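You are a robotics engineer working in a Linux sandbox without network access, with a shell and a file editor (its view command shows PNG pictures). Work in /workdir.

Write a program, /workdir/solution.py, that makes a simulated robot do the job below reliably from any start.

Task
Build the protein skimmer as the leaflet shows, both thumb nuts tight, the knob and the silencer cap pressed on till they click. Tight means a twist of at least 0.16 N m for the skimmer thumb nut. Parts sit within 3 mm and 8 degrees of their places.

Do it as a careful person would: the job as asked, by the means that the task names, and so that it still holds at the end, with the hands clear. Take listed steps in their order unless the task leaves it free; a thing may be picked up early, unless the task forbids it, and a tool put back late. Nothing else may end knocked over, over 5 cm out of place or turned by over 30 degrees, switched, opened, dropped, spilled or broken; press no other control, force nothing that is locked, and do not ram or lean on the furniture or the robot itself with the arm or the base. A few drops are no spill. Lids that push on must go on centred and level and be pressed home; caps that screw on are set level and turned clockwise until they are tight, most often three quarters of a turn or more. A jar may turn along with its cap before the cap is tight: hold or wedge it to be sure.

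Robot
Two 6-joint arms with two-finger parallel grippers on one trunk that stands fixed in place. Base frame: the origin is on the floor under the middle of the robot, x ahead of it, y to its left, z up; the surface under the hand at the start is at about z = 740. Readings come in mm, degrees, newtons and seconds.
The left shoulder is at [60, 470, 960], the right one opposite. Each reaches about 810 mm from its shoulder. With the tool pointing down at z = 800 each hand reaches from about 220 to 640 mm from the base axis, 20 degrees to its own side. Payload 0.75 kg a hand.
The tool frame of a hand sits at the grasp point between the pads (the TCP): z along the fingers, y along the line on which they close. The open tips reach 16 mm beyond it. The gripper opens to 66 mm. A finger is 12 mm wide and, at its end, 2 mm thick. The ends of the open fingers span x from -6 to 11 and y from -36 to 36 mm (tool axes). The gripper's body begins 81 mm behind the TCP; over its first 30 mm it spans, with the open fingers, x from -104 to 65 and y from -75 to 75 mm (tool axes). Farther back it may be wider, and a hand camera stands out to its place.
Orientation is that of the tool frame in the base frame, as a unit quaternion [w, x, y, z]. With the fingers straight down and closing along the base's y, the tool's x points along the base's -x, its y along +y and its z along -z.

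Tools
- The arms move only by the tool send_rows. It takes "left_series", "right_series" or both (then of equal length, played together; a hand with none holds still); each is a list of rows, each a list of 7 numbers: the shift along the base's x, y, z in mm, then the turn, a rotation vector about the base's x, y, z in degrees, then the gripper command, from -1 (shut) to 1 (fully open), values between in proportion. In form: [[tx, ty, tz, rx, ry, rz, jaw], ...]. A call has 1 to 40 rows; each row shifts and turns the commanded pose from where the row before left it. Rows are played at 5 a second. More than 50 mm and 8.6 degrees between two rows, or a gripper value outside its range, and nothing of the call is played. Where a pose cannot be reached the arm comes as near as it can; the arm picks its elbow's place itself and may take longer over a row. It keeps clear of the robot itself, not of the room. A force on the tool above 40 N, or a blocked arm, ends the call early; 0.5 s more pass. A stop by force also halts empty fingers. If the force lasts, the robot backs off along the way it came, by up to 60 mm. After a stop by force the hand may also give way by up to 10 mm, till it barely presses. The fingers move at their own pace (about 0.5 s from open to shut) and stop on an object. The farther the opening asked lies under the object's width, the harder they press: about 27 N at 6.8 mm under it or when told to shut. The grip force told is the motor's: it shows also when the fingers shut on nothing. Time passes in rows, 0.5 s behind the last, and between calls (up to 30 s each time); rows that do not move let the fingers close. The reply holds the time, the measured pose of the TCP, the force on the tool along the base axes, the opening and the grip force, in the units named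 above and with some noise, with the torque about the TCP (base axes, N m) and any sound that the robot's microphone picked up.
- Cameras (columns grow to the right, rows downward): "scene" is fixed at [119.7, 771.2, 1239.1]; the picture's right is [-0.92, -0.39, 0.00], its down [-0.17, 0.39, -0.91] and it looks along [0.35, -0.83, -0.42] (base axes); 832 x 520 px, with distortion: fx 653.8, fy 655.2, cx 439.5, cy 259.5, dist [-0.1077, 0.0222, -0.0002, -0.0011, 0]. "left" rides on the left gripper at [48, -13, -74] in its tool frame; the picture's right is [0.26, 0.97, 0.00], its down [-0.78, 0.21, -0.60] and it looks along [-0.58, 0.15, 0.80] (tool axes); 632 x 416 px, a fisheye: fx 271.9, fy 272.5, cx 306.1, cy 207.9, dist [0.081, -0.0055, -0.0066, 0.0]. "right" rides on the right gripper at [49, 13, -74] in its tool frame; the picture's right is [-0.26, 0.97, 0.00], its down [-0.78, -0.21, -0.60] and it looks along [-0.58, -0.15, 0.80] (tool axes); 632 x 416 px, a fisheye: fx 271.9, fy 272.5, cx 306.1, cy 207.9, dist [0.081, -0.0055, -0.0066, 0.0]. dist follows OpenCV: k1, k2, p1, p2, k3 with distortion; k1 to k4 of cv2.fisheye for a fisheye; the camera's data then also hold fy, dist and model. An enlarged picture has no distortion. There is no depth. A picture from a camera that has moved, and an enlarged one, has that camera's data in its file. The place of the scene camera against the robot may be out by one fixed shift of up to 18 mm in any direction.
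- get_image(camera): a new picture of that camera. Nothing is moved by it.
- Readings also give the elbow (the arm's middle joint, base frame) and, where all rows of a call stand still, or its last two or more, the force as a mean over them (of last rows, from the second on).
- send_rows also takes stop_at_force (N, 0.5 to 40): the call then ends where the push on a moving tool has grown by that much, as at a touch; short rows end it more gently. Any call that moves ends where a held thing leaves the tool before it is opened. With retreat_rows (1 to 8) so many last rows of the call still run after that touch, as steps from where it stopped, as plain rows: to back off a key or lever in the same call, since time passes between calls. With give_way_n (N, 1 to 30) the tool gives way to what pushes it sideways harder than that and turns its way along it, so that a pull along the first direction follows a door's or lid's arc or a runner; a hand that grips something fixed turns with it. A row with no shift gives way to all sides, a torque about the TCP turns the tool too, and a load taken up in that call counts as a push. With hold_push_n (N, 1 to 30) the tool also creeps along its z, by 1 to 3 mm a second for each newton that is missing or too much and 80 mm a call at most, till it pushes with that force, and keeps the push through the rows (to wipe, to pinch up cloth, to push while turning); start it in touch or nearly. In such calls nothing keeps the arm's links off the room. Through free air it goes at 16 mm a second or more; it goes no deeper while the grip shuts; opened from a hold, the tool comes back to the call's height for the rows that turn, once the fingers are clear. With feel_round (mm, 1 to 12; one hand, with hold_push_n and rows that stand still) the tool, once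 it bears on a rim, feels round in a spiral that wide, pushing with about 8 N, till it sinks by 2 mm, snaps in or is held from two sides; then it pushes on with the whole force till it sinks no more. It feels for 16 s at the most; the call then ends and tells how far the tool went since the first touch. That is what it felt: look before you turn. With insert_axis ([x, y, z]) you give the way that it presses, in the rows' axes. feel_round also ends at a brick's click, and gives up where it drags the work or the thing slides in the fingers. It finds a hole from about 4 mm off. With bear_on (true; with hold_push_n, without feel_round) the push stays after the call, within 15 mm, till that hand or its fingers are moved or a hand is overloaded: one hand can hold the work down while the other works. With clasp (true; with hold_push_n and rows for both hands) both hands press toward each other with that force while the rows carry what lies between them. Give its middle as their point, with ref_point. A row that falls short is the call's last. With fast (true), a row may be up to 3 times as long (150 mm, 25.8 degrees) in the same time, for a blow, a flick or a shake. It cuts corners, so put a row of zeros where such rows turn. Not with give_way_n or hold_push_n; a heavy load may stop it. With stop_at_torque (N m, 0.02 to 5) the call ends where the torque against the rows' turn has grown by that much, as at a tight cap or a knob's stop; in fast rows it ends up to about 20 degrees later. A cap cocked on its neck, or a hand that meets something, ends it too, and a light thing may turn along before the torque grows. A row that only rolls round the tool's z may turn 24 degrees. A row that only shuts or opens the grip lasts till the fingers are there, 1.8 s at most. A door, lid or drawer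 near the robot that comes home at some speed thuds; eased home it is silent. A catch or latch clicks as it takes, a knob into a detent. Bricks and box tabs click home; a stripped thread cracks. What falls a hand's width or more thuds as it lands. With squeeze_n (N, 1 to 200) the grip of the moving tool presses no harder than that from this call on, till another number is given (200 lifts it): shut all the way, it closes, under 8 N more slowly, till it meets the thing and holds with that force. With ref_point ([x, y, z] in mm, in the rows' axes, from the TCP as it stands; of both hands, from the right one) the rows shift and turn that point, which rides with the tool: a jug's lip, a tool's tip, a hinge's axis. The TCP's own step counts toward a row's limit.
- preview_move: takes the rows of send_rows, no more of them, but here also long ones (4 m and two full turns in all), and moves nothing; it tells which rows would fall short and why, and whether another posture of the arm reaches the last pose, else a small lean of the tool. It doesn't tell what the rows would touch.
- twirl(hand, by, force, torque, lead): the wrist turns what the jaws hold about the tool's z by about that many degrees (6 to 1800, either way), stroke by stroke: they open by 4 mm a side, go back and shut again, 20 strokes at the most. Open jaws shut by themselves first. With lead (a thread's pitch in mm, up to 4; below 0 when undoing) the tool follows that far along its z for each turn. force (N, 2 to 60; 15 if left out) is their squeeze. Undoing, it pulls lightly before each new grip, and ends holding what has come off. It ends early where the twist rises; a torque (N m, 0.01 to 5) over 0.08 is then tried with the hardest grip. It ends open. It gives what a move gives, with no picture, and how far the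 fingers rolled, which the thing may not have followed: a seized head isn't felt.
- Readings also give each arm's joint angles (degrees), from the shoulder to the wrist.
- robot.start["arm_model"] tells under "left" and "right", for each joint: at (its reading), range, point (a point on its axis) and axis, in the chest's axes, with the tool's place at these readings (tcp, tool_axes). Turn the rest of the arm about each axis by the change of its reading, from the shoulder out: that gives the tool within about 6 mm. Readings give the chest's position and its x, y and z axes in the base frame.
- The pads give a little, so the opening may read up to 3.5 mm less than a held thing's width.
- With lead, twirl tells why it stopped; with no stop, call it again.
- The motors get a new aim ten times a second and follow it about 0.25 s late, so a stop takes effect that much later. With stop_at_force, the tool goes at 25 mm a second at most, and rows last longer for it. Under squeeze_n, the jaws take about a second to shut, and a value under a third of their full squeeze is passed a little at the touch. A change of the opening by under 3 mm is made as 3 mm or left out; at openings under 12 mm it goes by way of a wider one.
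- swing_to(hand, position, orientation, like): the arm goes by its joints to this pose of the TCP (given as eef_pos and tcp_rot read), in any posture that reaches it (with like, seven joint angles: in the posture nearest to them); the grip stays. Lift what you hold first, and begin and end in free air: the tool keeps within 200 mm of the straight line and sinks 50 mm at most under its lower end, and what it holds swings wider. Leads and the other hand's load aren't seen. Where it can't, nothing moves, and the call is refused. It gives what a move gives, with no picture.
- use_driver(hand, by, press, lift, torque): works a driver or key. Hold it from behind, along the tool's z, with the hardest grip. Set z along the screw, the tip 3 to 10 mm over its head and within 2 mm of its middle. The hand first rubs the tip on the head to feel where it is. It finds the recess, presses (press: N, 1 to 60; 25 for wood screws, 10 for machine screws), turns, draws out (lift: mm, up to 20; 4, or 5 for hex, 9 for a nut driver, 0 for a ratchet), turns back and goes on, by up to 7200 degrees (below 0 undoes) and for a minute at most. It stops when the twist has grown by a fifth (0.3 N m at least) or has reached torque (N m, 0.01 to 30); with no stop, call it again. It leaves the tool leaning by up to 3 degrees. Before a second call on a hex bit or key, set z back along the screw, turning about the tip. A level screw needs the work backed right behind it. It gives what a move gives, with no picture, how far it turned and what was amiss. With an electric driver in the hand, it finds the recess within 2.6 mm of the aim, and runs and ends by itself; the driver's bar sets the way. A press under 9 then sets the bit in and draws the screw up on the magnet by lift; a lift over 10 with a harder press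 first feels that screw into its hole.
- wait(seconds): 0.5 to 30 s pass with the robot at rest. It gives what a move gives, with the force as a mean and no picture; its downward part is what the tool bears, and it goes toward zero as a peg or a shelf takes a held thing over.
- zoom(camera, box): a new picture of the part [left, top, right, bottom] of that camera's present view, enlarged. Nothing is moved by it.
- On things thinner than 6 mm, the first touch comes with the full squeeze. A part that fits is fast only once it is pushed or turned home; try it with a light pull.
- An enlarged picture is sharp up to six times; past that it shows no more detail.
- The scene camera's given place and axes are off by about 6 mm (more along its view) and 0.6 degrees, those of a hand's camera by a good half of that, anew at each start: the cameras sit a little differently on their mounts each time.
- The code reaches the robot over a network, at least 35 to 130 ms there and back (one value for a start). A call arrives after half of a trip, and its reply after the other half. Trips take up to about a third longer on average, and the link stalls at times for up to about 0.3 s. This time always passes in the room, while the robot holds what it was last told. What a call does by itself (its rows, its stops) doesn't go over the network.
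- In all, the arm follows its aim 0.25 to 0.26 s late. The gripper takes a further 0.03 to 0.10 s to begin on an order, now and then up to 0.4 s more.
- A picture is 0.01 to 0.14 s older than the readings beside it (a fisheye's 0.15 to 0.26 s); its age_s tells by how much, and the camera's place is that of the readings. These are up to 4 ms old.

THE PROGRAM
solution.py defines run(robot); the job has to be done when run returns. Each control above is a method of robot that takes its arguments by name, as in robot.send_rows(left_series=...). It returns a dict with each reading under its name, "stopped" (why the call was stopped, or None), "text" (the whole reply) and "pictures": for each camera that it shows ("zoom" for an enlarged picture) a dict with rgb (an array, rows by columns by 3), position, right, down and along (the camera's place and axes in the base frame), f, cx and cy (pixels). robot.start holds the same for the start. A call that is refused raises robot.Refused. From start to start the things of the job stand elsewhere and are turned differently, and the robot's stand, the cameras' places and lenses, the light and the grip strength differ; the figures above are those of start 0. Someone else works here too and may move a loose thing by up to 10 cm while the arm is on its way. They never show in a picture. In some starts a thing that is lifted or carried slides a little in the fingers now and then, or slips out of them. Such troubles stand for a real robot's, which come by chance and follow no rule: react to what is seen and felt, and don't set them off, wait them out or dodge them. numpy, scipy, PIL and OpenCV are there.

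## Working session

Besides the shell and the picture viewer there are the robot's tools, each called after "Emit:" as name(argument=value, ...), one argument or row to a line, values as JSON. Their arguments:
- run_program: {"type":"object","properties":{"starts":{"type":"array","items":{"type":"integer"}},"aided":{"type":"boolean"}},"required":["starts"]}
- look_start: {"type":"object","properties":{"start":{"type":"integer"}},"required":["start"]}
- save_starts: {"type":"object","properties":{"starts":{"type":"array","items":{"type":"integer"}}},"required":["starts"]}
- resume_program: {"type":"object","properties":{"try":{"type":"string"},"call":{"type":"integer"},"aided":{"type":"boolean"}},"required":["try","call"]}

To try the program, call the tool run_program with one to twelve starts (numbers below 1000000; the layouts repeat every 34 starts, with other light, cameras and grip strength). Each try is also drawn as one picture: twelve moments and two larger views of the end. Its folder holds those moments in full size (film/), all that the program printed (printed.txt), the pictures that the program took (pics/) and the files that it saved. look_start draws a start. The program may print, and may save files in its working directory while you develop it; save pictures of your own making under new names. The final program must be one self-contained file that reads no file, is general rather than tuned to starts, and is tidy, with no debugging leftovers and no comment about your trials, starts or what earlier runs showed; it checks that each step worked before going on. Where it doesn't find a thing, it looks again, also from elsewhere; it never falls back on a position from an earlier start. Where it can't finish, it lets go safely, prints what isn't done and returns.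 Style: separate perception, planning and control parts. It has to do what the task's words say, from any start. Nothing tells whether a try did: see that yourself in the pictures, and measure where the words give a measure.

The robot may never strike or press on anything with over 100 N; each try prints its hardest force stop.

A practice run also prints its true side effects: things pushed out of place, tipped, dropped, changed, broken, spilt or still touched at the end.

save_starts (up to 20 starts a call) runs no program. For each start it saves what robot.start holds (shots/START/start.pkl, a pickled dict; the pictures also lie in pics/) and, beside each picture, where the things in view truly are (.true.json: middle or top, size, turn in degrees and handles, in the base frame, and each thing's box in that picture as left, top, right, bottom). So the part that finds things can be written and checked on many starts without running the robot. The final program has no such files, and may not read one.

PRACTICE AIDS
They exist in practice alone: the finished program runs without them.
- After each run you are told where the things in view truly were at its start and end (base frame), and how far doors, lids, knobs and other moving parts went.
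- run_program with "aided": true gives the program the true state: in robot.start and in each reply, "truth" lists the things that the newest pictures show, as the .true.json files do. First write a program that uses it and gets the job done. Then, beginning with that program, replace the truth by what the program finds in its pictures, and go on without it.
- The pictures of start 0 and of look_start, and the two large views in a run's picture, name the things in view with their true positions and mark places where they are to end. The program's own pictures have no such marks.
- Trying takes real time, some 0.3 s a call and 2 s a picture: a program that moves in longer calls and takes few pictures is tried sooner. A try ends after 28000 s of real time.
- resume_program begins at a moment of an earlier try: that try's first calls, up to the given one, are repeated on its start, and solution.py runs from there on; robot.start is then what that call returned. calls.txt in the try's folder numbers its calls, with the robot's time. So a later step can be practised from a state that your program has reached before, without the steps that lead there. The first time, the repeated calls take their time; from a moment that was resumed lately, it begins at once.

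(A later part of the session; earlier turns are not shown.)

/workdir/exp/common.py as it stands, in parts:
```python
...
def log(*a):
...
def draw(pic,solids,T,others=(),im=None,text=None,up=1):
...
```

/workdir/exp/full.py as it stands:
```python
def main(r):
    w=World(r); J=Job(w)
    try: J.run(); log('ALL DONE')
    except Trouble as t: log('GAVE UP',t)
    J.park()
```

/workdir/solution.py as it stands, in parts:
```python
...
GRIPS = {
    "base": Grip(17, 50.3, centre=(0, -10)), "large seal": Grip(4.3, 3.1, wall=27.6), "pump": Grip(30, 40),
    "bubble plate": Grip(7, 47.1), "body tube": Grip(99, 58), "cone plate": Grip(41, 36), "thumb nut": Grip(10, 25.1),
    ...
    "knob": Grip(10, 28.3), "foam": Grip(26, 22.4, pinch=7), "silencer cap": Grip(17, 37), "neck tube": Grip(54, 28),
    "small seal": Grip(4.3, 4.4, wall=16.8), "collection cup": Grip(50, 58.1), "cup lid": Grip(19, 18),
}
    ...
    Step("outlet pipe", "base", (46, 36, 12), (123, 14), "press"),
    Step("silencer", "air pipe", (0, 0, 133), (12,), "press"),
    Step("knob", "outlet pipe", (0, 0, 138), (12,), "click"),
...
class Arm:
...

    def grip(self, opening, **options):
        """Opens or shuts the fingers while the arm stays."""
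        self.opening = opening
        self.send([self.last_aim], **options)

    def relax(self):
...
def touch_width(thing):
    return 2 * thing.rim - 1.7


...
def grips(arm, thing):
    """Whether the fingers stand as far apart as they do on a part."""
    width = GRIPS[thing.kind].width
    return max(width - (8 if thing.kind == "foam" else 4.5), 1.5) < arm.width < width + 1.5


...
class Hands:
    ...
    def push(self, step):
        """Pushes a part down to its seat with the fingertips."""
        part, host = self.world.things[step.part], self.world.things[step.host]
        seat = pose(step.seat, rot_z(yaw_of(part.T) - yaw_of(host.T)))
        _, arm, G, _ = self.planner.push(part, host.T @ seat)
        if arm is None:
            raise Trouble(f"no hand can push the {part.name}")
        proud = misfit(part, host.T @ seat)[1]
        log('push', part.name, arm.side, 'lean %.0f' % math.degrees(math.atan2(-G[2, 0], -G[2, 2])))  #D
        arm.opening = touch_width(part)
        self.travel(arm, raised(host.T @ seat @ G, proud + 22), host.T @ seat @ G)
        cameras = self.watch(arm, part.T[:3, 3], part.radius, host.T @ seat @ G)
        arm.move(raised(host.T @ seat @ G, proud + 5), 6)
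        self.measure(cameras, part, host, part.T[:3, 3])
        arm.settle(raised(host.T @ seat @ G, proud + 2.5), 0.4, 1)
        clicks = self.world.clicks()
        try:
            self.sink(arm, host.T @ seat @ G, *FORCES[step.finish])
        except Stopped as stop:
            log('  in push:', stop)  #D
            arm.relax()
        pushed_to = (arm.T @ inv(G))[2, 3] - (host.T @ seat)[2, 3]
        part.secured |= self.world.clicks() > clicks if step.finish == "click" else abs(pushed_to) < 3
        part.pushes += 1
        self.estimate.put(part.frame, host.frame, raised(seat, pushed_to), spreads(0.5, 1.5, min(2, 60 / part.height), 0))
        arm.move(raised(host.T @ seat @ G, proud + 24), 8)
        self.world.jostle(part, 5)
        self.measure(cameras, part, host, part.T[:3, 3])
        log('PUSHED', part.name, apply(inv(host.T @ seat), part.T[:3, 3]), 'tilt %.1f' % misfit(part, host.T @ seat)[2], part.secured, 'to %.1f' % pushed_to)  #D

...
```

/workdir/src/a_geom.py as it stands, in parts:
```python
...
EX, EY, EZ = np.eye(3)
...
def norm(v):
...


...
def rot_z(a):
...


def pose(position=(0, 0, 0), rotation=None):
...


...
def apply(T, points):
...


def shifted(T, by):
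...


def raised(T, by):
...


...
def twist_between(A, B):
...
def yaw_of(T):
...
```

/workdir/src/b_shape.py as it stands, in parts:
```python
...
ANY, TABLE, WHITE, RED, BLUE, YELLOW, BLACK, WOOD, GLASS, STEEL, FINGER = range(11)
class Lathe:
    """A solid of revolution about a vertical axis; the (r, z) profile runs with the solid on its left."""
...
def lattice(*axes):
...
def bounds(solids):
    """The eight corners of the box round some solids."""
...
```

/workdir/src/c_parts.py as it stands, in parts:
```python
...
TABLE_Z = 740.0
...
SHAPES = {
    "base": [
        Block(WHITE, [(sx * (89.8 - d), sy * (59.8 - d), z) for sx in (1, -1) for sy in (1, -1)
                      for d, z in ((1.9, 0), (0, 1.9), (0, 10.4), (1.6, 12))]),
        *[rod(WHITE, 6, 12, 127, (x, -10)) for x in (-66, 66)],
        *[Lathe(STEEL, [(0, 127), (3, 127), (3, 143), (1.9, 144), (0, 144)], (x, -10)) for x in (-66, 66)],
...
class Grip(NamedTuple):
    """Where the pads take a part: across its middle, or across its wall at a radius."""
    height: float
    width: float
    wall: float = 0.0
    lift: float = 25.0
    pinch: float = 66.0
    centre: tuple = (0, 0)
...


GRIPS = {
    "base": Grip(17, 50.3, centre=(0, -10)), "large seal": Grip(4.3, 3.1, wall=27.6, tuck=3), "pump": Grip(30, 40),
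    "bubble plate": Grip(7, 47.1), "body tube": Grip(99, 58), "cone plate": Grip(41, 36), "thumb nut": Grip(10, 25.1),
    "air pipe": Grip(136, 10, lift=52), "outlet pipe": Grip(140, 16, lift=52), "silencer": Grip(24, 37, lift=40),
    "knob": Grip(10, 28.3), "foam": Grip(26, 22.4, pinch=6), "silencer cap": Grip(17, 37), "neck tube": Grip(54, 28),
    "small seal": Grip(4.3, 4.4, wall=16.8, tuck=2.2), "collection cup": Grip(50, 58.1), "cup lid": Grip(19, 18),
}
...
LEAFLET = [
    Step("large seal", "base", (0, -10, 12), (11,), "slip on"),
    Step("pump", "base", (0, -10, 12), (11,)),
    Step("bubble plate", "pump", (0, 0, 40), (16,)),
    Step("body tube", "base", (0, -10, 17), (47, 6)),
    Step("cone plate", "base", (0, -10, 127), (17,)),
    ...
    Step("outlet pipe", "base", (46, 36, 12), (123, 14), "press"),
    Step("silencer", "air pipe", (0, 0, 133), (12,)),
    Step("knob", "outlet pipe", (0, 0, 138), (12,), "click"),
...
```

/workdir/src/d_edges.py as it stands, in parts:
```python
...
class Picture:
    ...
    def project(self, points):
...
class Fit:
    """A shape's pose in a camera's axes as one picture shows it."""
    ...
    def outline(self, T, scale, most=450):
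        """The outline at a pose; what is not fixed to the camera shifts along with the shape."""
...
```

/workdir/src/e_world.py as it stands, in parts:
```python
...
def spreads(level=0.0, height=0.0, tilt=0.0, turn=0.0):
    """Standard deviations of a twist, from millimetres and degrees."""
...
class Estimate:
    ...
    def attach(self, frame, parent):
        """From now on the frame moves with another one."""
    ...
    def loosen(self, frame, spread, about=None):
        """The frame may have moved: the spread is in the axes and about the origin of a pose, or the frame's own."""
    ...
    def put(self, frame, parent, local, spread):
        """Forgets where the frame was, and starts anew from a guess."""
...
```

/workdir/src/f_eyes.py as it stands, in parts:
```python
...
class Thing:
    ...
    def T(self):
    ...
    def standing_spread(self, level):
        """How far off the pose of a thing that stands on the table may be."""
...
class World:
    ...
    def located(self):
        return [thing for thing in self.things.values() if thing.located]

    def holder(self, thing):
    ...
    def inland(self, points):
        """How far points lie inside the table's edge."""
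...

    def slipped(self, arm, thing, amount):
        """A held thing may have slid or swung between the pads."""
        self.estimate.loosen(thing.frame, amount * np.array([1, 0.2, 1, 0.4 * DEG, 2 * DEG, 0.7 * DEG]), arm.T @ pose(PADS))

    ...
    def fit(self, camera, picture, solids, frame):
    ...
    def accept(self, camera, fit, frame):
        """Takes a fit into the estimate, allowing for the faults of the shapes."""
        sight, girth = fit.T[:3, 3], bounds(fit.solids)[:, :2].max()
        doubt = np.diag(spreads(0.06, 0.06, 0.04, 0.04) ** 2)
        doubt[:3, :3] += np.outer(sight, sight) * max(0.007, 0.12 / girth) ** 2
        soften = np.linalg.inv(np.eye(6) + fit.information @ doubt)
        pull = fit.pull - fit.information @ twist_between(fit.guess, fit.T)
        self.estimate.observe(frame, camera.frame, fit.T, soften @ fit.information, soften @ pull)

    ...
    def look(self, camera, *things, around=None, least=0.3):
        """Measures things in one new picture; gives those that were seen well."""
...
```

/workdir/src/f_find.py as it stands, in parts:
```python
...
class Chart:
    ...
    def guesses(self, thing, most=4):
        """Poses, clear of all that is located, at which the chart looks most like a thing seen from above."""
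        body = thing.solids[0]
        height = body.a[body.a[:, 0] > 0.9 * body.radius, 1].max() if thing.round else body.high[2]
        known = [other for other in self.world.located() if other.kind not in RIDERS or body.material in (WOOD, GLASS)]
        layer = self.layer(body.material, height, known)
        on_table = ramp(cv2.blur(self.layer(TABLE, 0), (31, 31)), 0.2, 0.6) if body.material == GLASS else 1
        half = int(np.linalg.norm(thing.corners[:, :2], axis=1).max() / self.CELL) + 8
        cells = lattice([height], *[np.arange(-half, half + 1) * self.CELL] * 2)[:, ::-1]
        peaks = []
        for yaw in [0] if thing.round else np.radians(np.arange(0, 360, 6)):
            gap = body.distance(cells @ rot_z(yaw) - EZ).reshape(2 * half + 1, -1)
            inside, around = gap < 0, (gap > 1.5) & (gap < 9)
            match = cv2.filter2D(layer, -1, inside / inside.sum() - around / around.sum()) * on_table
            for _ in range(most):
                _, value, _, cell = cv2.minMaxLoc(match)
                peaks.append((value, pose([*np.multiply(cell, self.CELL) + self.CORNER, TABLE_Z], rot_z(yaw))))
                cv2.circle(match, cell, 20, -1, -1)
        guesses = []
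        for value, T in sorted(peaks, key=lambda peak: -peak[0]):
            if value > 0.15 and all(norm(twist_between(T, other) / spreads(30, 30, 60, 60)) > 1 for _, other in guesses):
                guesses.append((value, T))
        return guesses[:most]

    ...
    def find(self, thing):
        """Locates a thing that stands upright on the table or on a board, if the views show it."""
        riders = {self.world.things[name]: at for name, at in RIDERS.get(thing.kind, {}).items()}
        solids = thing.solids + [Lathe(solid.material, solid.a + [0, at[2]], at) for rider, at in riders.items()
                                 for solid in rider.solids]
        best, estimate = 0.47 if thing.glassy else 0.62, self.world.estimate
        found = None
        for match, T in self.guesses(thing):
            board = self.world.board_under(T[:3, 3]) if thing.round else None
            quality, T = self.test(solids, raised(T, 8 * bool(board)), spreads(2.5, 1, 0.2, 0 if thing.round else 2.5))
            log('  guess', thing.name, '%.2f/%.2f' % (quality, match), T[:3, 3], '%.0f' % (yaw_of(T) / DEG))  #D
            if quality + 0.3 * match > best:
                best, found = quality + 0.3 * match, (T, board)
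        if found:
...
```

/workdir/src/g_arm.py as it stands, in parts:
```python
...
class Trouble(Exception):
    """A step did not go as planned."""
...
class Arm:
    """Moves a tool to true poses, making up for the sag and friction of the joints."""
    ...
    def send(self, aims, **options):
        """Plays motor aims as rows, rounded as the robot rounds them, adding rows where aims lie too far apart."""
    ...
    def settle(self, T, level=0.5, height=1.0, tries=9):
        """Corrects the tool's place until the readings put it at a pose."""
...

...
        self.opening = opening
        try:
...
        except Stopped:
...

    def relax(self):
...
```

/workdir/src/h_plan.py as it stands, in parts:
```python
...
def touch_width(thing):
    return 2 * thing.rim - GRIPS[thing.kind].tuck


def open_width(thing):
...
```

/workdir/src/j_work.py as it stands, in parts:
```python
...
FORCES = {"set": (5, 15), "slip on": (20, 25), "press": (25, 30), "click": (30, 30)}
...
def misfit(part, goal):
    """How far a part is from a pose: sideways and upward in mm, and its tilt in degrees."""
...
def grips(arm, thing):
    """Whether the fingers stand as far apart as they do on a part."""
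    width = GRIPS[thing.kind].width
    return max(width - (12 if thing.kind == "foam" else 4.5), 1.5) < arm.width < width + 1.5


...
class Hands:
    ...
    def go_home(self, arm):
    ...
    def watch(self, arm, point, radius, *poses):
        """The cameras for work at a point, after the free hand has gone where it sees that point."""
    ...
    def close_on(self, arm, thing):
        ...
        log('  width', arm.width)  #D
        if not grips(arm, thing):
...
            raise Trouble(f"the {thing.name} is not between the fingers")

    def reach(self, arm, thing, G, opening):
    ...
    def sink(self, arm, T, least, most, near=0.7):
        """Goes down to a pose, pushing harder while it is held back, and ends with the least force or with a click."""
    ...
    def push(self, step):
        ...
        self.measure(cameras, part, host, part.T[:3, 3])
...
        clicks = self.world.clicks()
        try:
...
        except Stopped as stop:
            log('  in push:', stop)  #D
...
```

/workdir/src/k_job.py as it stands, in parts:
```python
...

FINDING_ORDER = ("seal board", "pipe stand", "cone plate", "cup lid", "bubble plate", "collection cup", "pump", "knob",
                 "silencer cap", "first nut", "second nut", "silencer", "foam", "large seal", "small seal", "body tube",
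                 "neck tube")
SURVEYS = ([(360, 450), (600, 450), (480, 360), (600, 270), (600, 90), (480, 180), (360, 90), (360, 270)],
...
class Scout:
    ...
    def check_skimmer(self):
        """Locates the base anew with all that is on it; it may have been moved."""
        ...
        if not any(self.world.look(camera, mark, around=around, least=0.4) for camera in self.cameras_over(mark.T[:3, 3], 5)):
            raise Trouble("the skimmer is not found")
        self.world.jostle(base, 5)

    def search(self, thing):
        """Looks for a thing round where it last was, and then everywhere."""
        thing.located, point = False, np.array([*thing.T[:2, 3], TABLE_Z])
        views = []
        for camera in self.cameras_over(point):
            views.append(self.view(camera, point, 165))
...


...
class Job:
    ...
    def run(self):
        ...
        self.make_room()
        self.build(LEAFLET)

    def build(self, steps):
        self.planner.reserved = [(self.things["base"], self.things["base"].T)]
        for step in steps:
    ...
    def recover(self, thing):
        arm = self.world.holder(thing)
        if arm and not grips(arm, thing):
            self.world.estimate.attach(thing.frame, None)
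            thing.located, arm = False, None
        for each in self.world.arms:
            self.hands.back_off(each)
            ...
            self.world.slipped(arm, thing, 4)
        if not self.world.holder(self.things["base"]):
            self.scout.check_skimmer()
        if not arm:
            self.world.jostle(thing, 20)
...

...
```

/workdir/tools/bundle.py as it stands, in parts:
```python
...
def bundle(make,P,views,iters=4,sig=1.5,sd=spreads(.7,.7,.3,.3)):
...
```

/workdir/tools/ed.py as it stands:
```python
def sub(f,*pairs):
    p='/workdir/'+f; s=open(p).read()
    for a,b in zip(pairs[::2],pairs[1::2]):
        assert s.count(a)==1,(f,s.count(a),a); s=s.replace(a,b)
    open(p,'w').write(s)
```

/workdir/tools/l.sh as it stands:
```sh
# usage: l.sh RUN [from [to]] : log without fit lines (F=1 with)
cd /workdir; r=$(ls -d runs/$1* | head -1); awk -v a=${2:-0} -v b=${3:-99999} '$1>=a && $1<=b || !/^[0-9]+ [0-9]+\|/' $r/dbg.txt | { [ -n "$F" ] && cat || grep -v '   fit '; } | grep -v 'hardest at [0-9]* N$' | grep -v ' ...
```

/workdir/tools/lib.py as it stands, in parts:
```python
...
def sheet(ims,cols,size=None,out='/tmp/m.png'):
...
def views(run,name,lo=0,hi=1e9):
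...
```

```bash
cd /workdir
head -20 src/a_geom.py
python3 - <<'E'
import sys; sys.path.insert(0,'tools')
from ed import sub
sub('src/g_arm.py','''    def grip(self, opening, **options):
        """Opens or shuts the fingers while the arm stays."""
        self.opening = opening
        self.send([self.last_aim], **options)
''','''    def grip(self, opening):
        """Opens or shuts the fingers while the arm stays; a soft part that gives way may end the first call early."""
        self.opening = opening
        try:
            self.send([self.last_aim])
        except Stopped:
            self.send([self.last_aim])
''')
sub('src/c_parts.py','pinch=7','pinch=6','''    centre: tuple = (0, 0)
''','''    centre: tuple = (0, 0)
    tuck: float = 1.7
''','Grip(4.3, 3.1, wall=27.6)','Grip(4.3, 3.1, wall=27.6, tuck=3)','Grip(4.3, 4.4, wall=16.8)','Grip(4.3, 4.4, wall=16.8, tuck=2.2)',
'''(0, 0, 133), (12,), "press")''','''(0, 0, 133), (12,))''')
sub('src/h_plan.py','2 * thing.rim - 1.7','2 * thing.rim - GRIPS[thing.kind].tuck')
sub('src/j_work.py','(8 if thing.kind == "foam" else 4.5)','(12 if thing.kind == "foam" else 4.5)',
'''        if not grips(arm, thing):
            raise Trouble(f"the {thing.name} is not between the fingers")
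''','''        if not grips(arm, thing):
            arm.grip(min(max(open_width(thing), arm.width + 10), Arm.OPEN))
            raise Trouble(f"the {thing.name} is not between the fingers")
''',
'''        arm.settle(raised(host.T @ seat @ G, proud + 2.5), 0.4, 1)
        clicks = self.world.clicks()
        try:
            self.sink(arm, host.T @ seat @ G, *FORCES[step.finish])
''','''        astray = apply(part.T, part.height * EZ) - apply(host.T @ seat, part.height * EZ)
        aim = shifted(host.T @ seat @ G, np.clip(astray * [1, 1, 0] * (1 + part.pushes % 3) / 2, -1.5, 1.5))
        arm.settle(raised(aim, proud + 2.5), 0.4, 1)
        clicks = self.world.clicks()
        try:
            self.sink(arm, aim, *FORCES[step.finish])
''')
E
sh tools/l.sh 028_start10 1186 1200; sh tools/l.sh 028_start9 140 175; F=1 sh tools/l.sh 028_start6 700 730 | cut -c1-100
```

```text
import functools
import itertools
import math
from typing import NamedTuple

import cv2
import numpy as np
from scipy.spatial import ConvexHull, cKDTree

# ======================================================================
# Geometry and kinematics
# ======================================================================

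EX, EY, EZ = np.eye(3)
DEG = math.pi / 180


def unit(v):
    v = np.asarray(v, float)
    return v / np.maximum(np.linalg.norm(v, axis=-1, keepdims=True), 1e-12)
1186 1651| FITTED neck tube [ 0.39 -0.36 0.93] tilt 0.3 True
1186 1651| CHECKPOINT 14 small seal
1186 1651| pick small seal left lean 10 cost 4.0
1194 1663| at [ 0.29 0.3 0.01 0.11 -0.03 0.13]
1195 1664| width 0.0
1195 1664| TROUBLE the small seal is not between the fingers
141 216| aligned [0. 0.] [ 0.26 -0.18 12.95]
142 217| landed [-0.16 0.92 9.98] [0.6 1. 5.1]
146 218| measured [ 0.91 1.48 10.15] tilt 0.3 F [-0.2 0.4 5.2]
152 223| FITTED large seal [0.56 1.27 8.93] tilt 1.0 False
152 223| push large seal right lean 0
152 223| TROUBLE the left arm finds no free way back
164 244| push large seal right lean 0
700 1094| sink 5.0 [ 0.79 -0.13 10.72] [-4.3 -9.6 5.8]
701 1095| sink 10.0 [-1.67 -2.54 10.48] [2.8 4.1 9.2]
702 1097| sink 15.0 [-1.74 -2.58 2.98] [ 1.3 0.1 13.2]
703 1098| sink 15.0 [-0.82 -1.57 0.25] [ 3.1 5.9 21.4]
708 1103| fit left base q0.58 n450 [-0.2 -0. -0.2 0. 0. -0. ]
709 1103| fit left cone plate q0.90 n365 [-0. -0.1 -0.1 -0. -0.1 0. ]
709 1103| fit left air pipe q0.92 n185 [ 5.3 1. -0.7 1. -1.8 -0.2]
710 1103| fit right cone plate q0.84 n385 [ 0.4 -0.1 0. 0. -0.1 0.1]
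710 1103| fit right base q0.00 n0 [0. 0. 0. 0. 0. 0.]
710 1103| fit right air pipe q0.66 n174 [-0.1 0.4 -0.3 -0.7 -0.2 -0.2]
710 1103| FITTED air pipe [ 0.22 -0.28 1.2 ] tilt 0.5 False
710 1103| push air pipe left lean 0
716 1118| fit right base q0.48 n450 [ 0.4 -0.4 -0.6 -0. -0.1 0. ]
717 1118| fit right cone plate q0.55 n450 [-0.2 0.2 -0. -0. -0.1 0. ]
717 1118| fit right air pipe q0.89 n178 [ 0.2 0.3 -1.1 -0. -0.1 0.1]
718 1118| fit left cone plate q0.97 n186 [ 0.5 -0. -0.4 -0. -0. 0.2]
718 1118| fit left base q0.60 n105 [-0. 0.1 -0.1 0.1 0.1 -0. ]
718 1118| fit left air pipe q0.54 n126 [-0.1 0.2 -0.9 -0. -0. -0.1]
726 1126| sink 0.0 [-0.31 -0.13 -0.91] [ 3.3 -4.3 6.9]
727 1127| sink 0.0 [-0.3 -0.13 -0.92] [-4.4 6.3 2.5]
728 1128| sink 5.0 [ 0.23 -0.34 -0.79] [-4.8 6.7 5.5]
729 1130| sink 10.0 [ 0.25 0.78 -0.77] [ 3. -3.7 12.9]
730 1131| sink 15.0 [ 0.95 -0.63 -1. ] [-1.3 2.3 17.5]
```

```bash
cd /workdir
cat > /tmp/b.py <<'E'
import sys; sys.path.insert(0,'/workdir/tools')
from bundle import *
for name,H,r,rb,mat in (('air pipe',145,5,2.75,BLUE),('outlet pipe',150,8,5.5,WHITE)):
    V=[]
    for run,lo,hi in (('028_start6',708,874),('028_start1',780,967),('028_start10',780,980),('028_start8',750,897)):
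        vs=[v for v in views(run,name,lo,hi) if norm(apply(v['T'],H*EZ))<130]; V+=vs[:4]
    print(name,len(V),[round(norm(apply(v['T'],H*EZ))) for v in V])
    ims=[]
    for v in V[::2][:6]:
        pic=v['pic']; c=pic.project(apply(v['T'],[H*EZ]))[0]; im=draw(pic,SHAPES[name],v['G'],[o[:2] for o in v['others']],up=3)
        ims.append(cv2.getRectSubPix(im,(500,400),tuple(float(x) for x in c*3)))
    sheet(ims,3,out='/tmp/%s.png'%name[0])
E
python3 /tmp/b.py
```

```text
air pipe 16 [118, 106, 129, 106, 124, 107, 109, 129, 123, 110, 128, 110, 86, 118, 102, 120]
outlet pipe 16 [122, 92, 92, 93, 119, 96, 96, 96, 121, 94, 95, 94, 112, 87, 87, 87]
```

View /tmp/a.png

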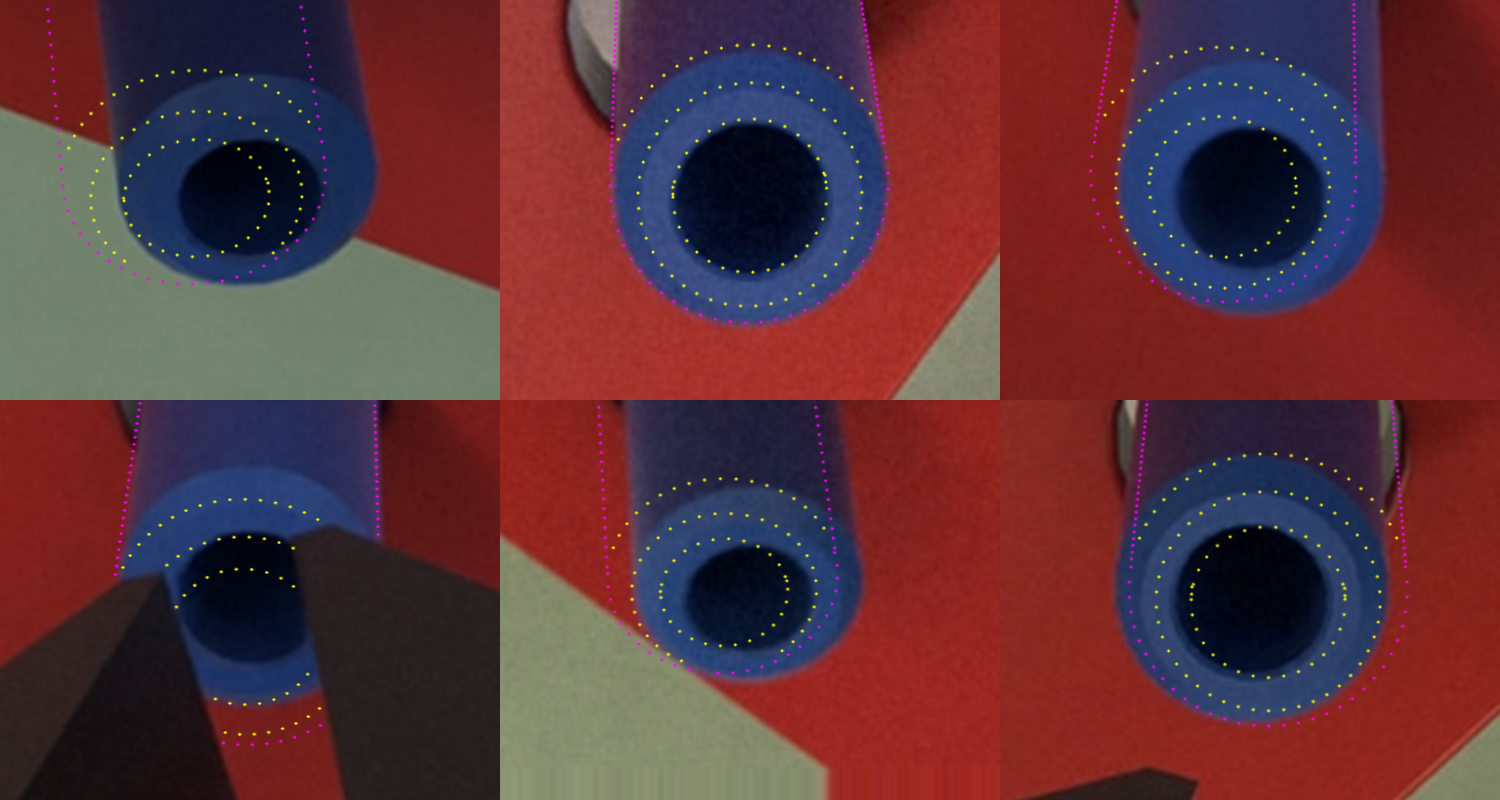

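```bash
cd /workdir; cat > /tmp/b.py <<'E'
import sys; sys.path.insert(0,'/workdir/tools')
from bundle import *
for name,H,r,rb,mat in (('air pipe',145,5,2.75,BLUE),('outlet pipe',150,8,5.5,WHITE)):
    V=[]
    for run,lo,hi in (('028_start6',708,874),('028_start1',780,967),('028_start10',780,980),('028_start8',750,897)):
        vs=[v for v in views(run,name,lo,hi) if norm(apply(v['T'],H*EZ))<130]; V+=vs[:4]
    mk=lambda c,cz,rb,ci:[Lathe(mat,[(rb,0),(r-1,0),(r,1),(r,H-cz),(r-c,H),(rb+ci,H),(rb,H-ci)])]
    mk=lambda c,cz,rb:[Lathe(mat,[(rb,0),(r-1,0),(r,1),(r,H-cz),(r-c,H),(rb,H)])]
    bundle(mk,dict(c=1.,cz=1.,rb=rb),V,sd=spreads(2,2,.3,.3))
    print(np.array([(v['C']@v['T'])[2,3]-(v['C']@v['T0'])[2,3] for v in V]))
E
python3 /tmp/b.py; sed -n '/^class Fit/,$p' src/d_edges.py
```

```text
q 0.64 (was 0.62) c=1.00 cz=1.02 rb=2.76 last 0.0
[-0.34  4.21 -0.81 -0.91  0.31  0.4  -1.01 -0.57 -0.38 -0.07 -0.71 -1.13  0.31 -0.39 -0.34  0.06]
q 0.71 (was 0.68) c=1.03 cz=1.07 rb=5.47 last 0.0
[ 0.07  0.08  0.24  0.23  0.15  0.09  0.05  0.11  0.18  0.21  0.79  0.61  0.02  0.05 -0.28 -0.09]
class Fit:
    """A shape's pose in a camera's axes as one picture shows it."""

    def __init__(self, picture, solids, guess, spread_of_guess, others):
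        self.picture, self.solids, self.others = picture, solids, others
        self.guess, self.T = guess, guess
        self.covariance = spread_of_guess + np.diag([0.02] * 3 + [1e-6] * 3)
        self.prior = np.linalg.inv(self.covariance)
        self.quality, self.count = 0.0, 0
        self.information, self.pull = np.zeros((6, 6)), np.zeros(6)

    def outline(self, T, scale, most=450):
        """The outline at a pose; what is not fixed to the camera shifts along with the shape."""
        moved = T @ inv(self.guess)
        others = [(solids, P if fixed else moved @ P) for solids, P, fixed in self.others]
        return Outline(self.picture, self.solids, T, others, scale, most)

    def candidates(self, budget=6000, most=4):
        """The best poses on a grid over what is uncertain, and the coarseness at which they were sought."""
        outline = self.outline(self.guess, 1.0, 160)
        if len(outline) < 8:
            return [], 1.0
        root = np.linalg.cholesky(self.covariance)
        _, moves, ways = np.linalg.svd(outline.jacobian(self.picture, self.guess) @ root, full_matrices=False)
        moves = np.maximum(moves / math.sqrt(len(outline)), 1e-6)
        for scale in SCALES:
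            counts = np.floor(3.2 * moves / (1.3 * scale) + 0.3)
            if np.prod(2 * counts + 1) <= 2 * budget:
                break
        axes = [np.arange(-n, n + 1) * 1.3 * scale / m for n, m in zip(counts, moves)]
        grid = np.stack(np.meshgrid(*axes), -1).reshape(-1, 6)
        grid = grid[np.linalg.norm(grid, axis=1) < 3.6]
        twists = grid @ ways @ root.T
        scores = self.score(outline, twists, scale) - 0.004 * (grid ** 2).sum(1)
        best = []
        floor = 0.75 * scores.max()
        while len(best) < most and scores.max() > floor:
            k = scores.argmax()
            best.append(nudged(self.guess, twists[k]))
            scores[np.linalg.norm((grid - grid[k]) * moves, axis=1) < 2.8 * scale] = -np.inf
        return best, scale

    def score(self, outline, twists, scale):
        seen = apply(self.guess, outline.points)
        levers = np.cross(np.eye(3)[None], (seen - self.guess[:3, 3])[:, None])
        motion = np.concatenate([np.tile(np.eye(3), (len(seen), 1, 1)), levers], axis=1).astype(np.float32)
        pixels = self.picture.project(seen[:, None].astype(np.float32) + twists.astype(np.float32) @ motion)
        return edge_score(self.picture, outline, pixels, outline.normals[:, None], scale)

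    def edges(self, outline, T, scale, reach):
        """Along each normal: where the picture has edges, and how well each suits the point."""
        centre = (self.picture.project(apply(T, outline.points)) + 0.5) / scale - 0.5
        steps = np.arange(-reach - 3, reach + 4)
        line = centre[:, None] + steps[None, :, None] * outline.normals[:, None]
        sideways = outline.normals[:, None, ::-1] * [1, -1]
        image = self.picture.level(scale)
        colours = sum(cv2.remap(image, (line + k * sideways).astype(np.float32), None, cv2.INTER_LINEAR,
                                borderMode=cv2.BORDER_REPLICATE) for k in (-1.5, 0, 1.5)) / 3
        step = colour_step(colours[:, :-2], colours[:, 2:])
        left, middle, right = step[:, 1:-3], step[:, 2:-2], step[:, 3:-1]
        like, row = likeness(colours), np.arange(len(outline))
        first, second = like[row, :, outline.sides[0]], like[row, :, outline.sides[1]]
        suits = outline.strength(middle / (colours[:, 3:-3].mean(-1) + 0.15))
        suits = suits * outline.agreement(first[:, :-6], first[:, 6:], second[:, :-6], second[:, 6:])
        suits = suits * ((middle >= left) & (middle > right)) * (middle / (middle.max(1, keepdims=True) + 1e-9)) ** 0.25
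        where = steps[3:-3] + np.clip(0.5 * (right - left) / np.maximum(2 * middle - left - right, 1e-9), -0.5, 0.5)
        return where * scale, suits

    def refine(self, T, scale, outline):
        """Pulls the outline onto the edges near it; gives the pose and the share of the outline that found one."""
        where, suits = self.edges(outline, T, scale, 5)
        J = outline.jacobian(self.picture, T)
        per_mm = np.linalg.norm(J[:, :3], axis=1)
        variance = (0.35 * scale) ** 2 + (0.08 * per_mm) ** 2
        tolerance = np.maximum(0.9 * scale, 0.22 * per_mm)
        offset, twist, row = twist_between(self.guess, T), np.zeros(6), np.arange(len(outline))
        for width in (3.0, 2.2, 1.6, 1.2, 1.0, 1.0):
            miss = (where - (J @ twist)[:, None]) / (width * tolerance[:, None])
            belief = suits * np.exp(-0.5 * miss ** 2)
            pick = belief.argmax(1)
            found = belief[row, pick] * outline.weights
            weights = found / variance * min(1.0, 30 / max(found.sum(), 1e-6))
            information, pull = J.T @ (weights[:, None] * J), J.T @ (weights * where[row, pick])
            twist = np.linalg.solve(information + self.prior, pull - self.prior @ offset)
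        self.information, self.pull = information, pull + information @ offset
        self.matches = (outline, T, where[row, pick], found)
        return nudged(T, twist), found.sum() / outline.weights.sum()

    def run(self):
        starts, scale = self.candidates()
        scales = [s for s in SCALES if s <= scale][::-2]
        scales = [scale] * 2 + scales[1:] + [1.0] * (1 + (scales[-1] > 1))
        for k, scale in enumerate(scales):
            ranked = []
            for T in starts:
                outline = self.outline(T, scale, 450 if scale == 1 else 250)
                if len(outline) >= 8:
                    ranked.append(self.refine(self.refine(T, scale, outline)[0], scale, outline) + (len(outline),))
                elif scale > 1:
                    ranked.append((T, 0.0, 0))
            ranked.sort(key=lambda entry: -entry[1])
            if not ranked:
                self.quality, self.count = 0.0, 0
                return self
            self.T, self.quality, self.count = ranked[0]
            starts = [T for T, quality, _ in ranked[:max(1, min(3 - k, len(scales) - k - 1))] if quality >= 0.8 * self.quality]
        return self


SCALES = (1.0, 1.4, 2.0, 2.8, 4.0, 5.6, 8.0, 11.0, 16.0, 22.0)


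def edge_score(picture, outline, pixels, normals, scale):
    """How well an outline suits the picture at each of many placings; pixels is points by placings by 2."""
    image = picture.level(scale)
    height, width = image.shape[:2]
    colours = image.reshape(-1, 3)
    index = []
    for side in (-1.3, 1.3):
        at = (pixels + 0.5) / scale + side * normals
        index.append(np.clip(at[..., 1], 0, height - 1).astype(int) * width + np.clip(at[..., 0], 0, width - 1).astype(int))
    used, place = np.zeros(len(colours), bool), np.zeros(len(colours), int)
    used[index[0]] = used[index[1]] = True
    place[used] = np.arange(used.sum())
    colours, before, after = colours[used], place[index[0]], place[index[1]]
    like, light = likeness(colours), colours.mean(1)
    first, second = outline.sides[0][:, None], outline.sides[1][:, None]
    suits = outline.strength(colour_step(colours[before], colours[after]) / ((light[before] + light[after]) / 2 + 0.15))
    suits *= outline.agreement(like[before, first], like[after, first], like[before, second], like[after, second])
    return outline.weights @ suits / outline.weights.sum()
```

```bash
cd /workdir; python3 - <<'E'
import sys; sys.path.insert(0,'tools')
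from ed import sub
sub('src/d_edges.py','''        """Pulls the outline onto the edges near it; gives the pose and the share of the outline that found one."""
''','''        """Pulls the outline, which may be a little too stout or slim, onto the edges near it.

        Gives the pose and the share of the outline that found an edge."""
''',
'''        variance = (0.35 * scale) ** 2''','''        outward = outline.points * [1, 1, 0] * 0.12 / bounds(self.solids)[:, :2].max()
        swell = (J[:, :3] * (outward @ T[:3, :3].T)).sum(1)
        variance = (0.35 * scale) ** 2''',
'''            information, pull = J.T @ (weights[:, None] * J), J.T @ (weights * where[row, pick])
''','''            weighted = weights[:, None] * (J - np.outer(swell, weights * swell @ J) / (1 + weights @ swell ** 2))
            information, pull = weighted.T @ J, weighted.T @ where[row, pick]
''')
sub('src/f_eyes.py','''        sight, girth = fit.T[:3, 3], bounds(fit.solids)[:, :2].max()
''','','''np.outer(sight, sight) * max(0.007, 0.12 / girth) ** 2''','''np.outer(fit.T[:3, 3], fit.T[:3, 3]) * 0.007 ** 2''')
E
cat > /tmp/b.py <<'E'
import sys; sys.path.insert(0,'/workdir/tools')
from lib import *
for v in views('028_start6','air pipe',708,790):
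    f=Fit(v['pic'],SHAPES['air pipe'],v['G'],v['cov'],v['others']).run(); C=v['C']
    print(v['n'],v['cam'],'%.0f'%norm(apply(v['T'],145*EZ)),'old',(C@v['T']-C@v['G'])[:3,3],'new',(C@f.T-C@v['G'])[:3,3],'%.2f %.2f'%(v['q'],f.quality))
E
python3 /tmp/b.py; F=1 sh tools/l.sh 028_start10 1186 1215; python3 tools/tr.py 028_start10 1186 1225 'small seal'
```

```text
709 left 275 old [ 5.3   0.97 -0.67] new [ 5.09  1.69 -0.11] 0.92 0.90
710 right 118 old [-0.07  0.37 -0.26] new [-0.2   0.35  0.08] 0.66 0.65
717 right 313 old [ 0.19  0.26 -1.06] new [ 0.26 -0.08 -1.06] 0.89 0.88
718 left 106 old [-0.12  0.24 -0.92] new [-0.16  0.36 -0.57] 0.54 0.52
737 right 316 old [-0.14  0.91  0.24] new [0.   0.06 0.14] 0.92 0.89
738 left 129 old [ 0.11  0.14 -1.26] new [ 0.07  0.22 -0.04] 0.69 0.65
744 right 315 old [-0.17  0.55 -2.13] new [-0.1   0.21 -2.13] 0.89 0.89
745 left 106 old [-0.19  0.01 -1.41] new [-0.22  0.03 -0.52] 0.62 0.59
758 right 318 old [-0.11  0.87  0.32] new [0.02 0.06 0.22] 0.93 0.89
759 left 128 old [ 0.07  0.14 -1.34] new [ 0.02  0.23 -0.14] 0.69 0.64
765 right 315 old [-0.15  0.52 -1.94] new [-0.09  0.18 -1.94] 0.89 0.88
766 left 106 old [-0.11  0.18 -1.15] new [-0.14  0.15 -0.5 ] 0.60 0.56
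784 right 317 old [-0.25  0.96  0.75] new [-0.09  0.04  0.64] 0.91 0.88
785 left 128 old [ 0.08  0.17 -1.18] new [ 0.04  0.28 -0.13] 0.69 0.65
1186 1651| fit right cone plate q0.71 n450 [ 0.7 -0.1 0.3 0. 0.1 -0. ]
1186 1651| fit right neck tube q0.60 n450 [-0.1 0.6 -0.5 -0.3 -0.2 0.1]
1186 1651| FITTED neck tube [ 0.39 -0.36 0.93] tilt 0.3 True
1186 1651| CHECKPOINT 14 small seal
1186 1651| pick small seal left lean 10 cost 4.0
1189 1658| fit left small seal q0.75 n450 [ 0. 0.3 -0.1 -0. -0. 0. ]
1194 1663| at [ 0.29 0.3 0.01 0.11 -0.03 0.13]
1195 1664| width 0.0
1195 1664| TROUBLE the small seal is not between the fingers
1202 1672| fit right cone plate q0.71 n301 [ 0.7 0.5 -0.7 -0. 0.1 -0.1]
1205 1676| fit left small seal q0.71 n337 [-9.7 22.8 -3.6 -8.5 -6.5 0.2]
1205 1676| pick small seal left lean 0 cost 4.2
1208 1681| fit left small seal q0.77 n450 [-0.3 -1.6 -2.3 -4.3 -1.4 -1.5]
1212 1685| at [-0.77 -0.24 0.11 0.04 0.07 0.09]
1213 1686| width 4.0
1186 small seal [-141.88    5.96   17.     22.    -81.  ]
1195 small seal [-164.18   -2.27    6.     25.   -174.  ]
1197 small seal [-164.21   -3.27    6.     25.   -173.  ]
1213 small seal [-163.25   -4.31    7.     25.   -166.  ]
1214 small seal [-163.25   -4.31   33.     52.   -167.  ]
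1215 small seal [-163.21   -3.31   34.     52.   -167.  ]
1217 small seal [-163.21   -3.31   34.     53.   -167.  ]
1218 small seal [ -0.31  -8.99 242.   247.    -9.  ]
1219 small seal [  0.69  -9.03 242.   247.    -9.  ]
1223 small seal [ -0.31  -8.99 232.   238.    -8.  ]
1224 small seal [ -0.35  -9.99 231.   237.    -8.  ]
1225 small seal [ -0.31  -8.99 229.   235.    -8.  ]
```

```bash
cd /workdir; python3 - <<'E'
import sys; sys.path.insert(0,'tools')
from ed import sub
sub('src/f_eyes.py','''    def slipped(self, arm, thing, amount):''','''    def lose(self, thing):
        """All that is known of a thing is that it lies somewhere near where it was."""
        below = pose([*thing.T[:2, 3], TABLE_Z], rot_z(yaw_of(thing.T)))
        self.estimate.put(thing.frame, None, below, thing.standing_spread(30))
        thing.located = thing.secured = False

    def slipped(self, arm, thing, amount):''',
'''        return [thing for thing in self.things.values() if thing.located]
''','''        lost = [thing.frame for thing in self.things.values() if not thing.located]
        return [thing for thing in self.things.values() if thing.located and not any(map(thing.frame.hangs_on, lost))]
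''')
sub('src/k_job.py','''FINDING_ORDER = ("seal board", "pipe stand", "cone plate", "cup lid", "bubble plate", "collection cup", "pump", "knob",
                 "silencer cap", "first nut", "second nut", "silencer", "foam", "large seal", "small seal", "body tube",
                 "neck tube")''','''FINDING_ORDER = ("base", "seal board", "pipe stand", "cone plate", "cup lid", "bubble plate", "collection cup", "pump",
                 "knob", "silencer cap", "first nut", "second nut", "silencer", "foam", "large seal", "small seal",
                 "body tube", "neck tube")''',
'''            raise Trouble("the skimmer is not found")
''','''            self.search(base)
''',
'''        thing.located, point = False, np.array([*thing.T[:2, 3], TABLE_Z])
        views = []
''','''        self.world.lose(thing)
        point, views = thing.T[:3, 3], []
''',
'''        if arm and not grips(arm, thing):
            self.world.estimate.attach(thing.frame, None)
            thing.located, arm = False, None
''','''        if arm and not grips(arm, thing):
            self.world.lose(thing)
            arm = None
''',
'''        if not self.world.holder(self.things["base"]):
            self.scout.check_skimmer()
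''','''        if thing is not self.things["base"]:
            self.scout.check_skimmer()
''',
'''        self.build(LEAFLET)

''','''        self.build(LEAFLET)
        self.scout.inspect()

''',
'''    def search(self, thing):''','''    def inspect(self):
        """Measures all parts of the built skimmer anew from two sides."""
        base, parts = self.world.things["base"], [self.world.things[step.part] for step in LEAFLET]
        for part in parts:
            self.estimate.loosen(part.frame, spreads(0.5, 0.5, min(2, 60 / part.height), 0))
        for arm in self.world.arms:
            self.hands.go_home(arm)
            for camera in self.hands.watch(arm, base.T[:3, 3] + 170 * EZ, 60)[1:]:
                self.world.look(camera, base, *parts[:4], least=0.4)
                self.world.look(camera, *parts[4:], around=base.T[:3, 3] + lattice((-70, 70), (-70, 70), (125, 265)), least=0.4)
        log('INSPECT', *['%s %.1f/%.1f/%.0f' % (s.part, *misfit(p, self.world.things[s.host].T @ pose(s.seat))) for s, p in zip(LEAFLET, parts)])  #D

    def search(self, thing):''')
sub('src/f_find.py','''            if value > 0.15 and all(norm(twist_between(T, other) / spreads(30, 30, 60, 60)) > 1 for _, other in guesses):
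''','''            if value > 0.15 and all(norm(twist_between(T, other) / spreads(30, 30, 60, 60)) > 1 for _, other in guesses):
''','''        for match, T in self.guesses(thing):
            board''','''        for match, T in self.guesses(thing):
            if self.world.inland(T[None, :3, 3])[0] < -15:
                continue
            board''')
E
sh tools/l.sh 028_start9 146 165; sh tools/mk.sh exp/full.py; python3 -c "import solution"; df -h /workdir | tail -1; du -sh runs
```

```text
146 218| measured [ 0.91 1.48 10.15] tilt 0.3 F [-0.2 0.4 5.2]
152 223| FITTED large seal [0.56 1.27 8.93] tilt 1.0 False
152 223| push large seal right lean 0
152 223| TROUBLE the left arm finds no free way back
164 244| push large seal right lean 0
/dev/vda        252G  6.1G   76G   8% /
4.2G	runs
```

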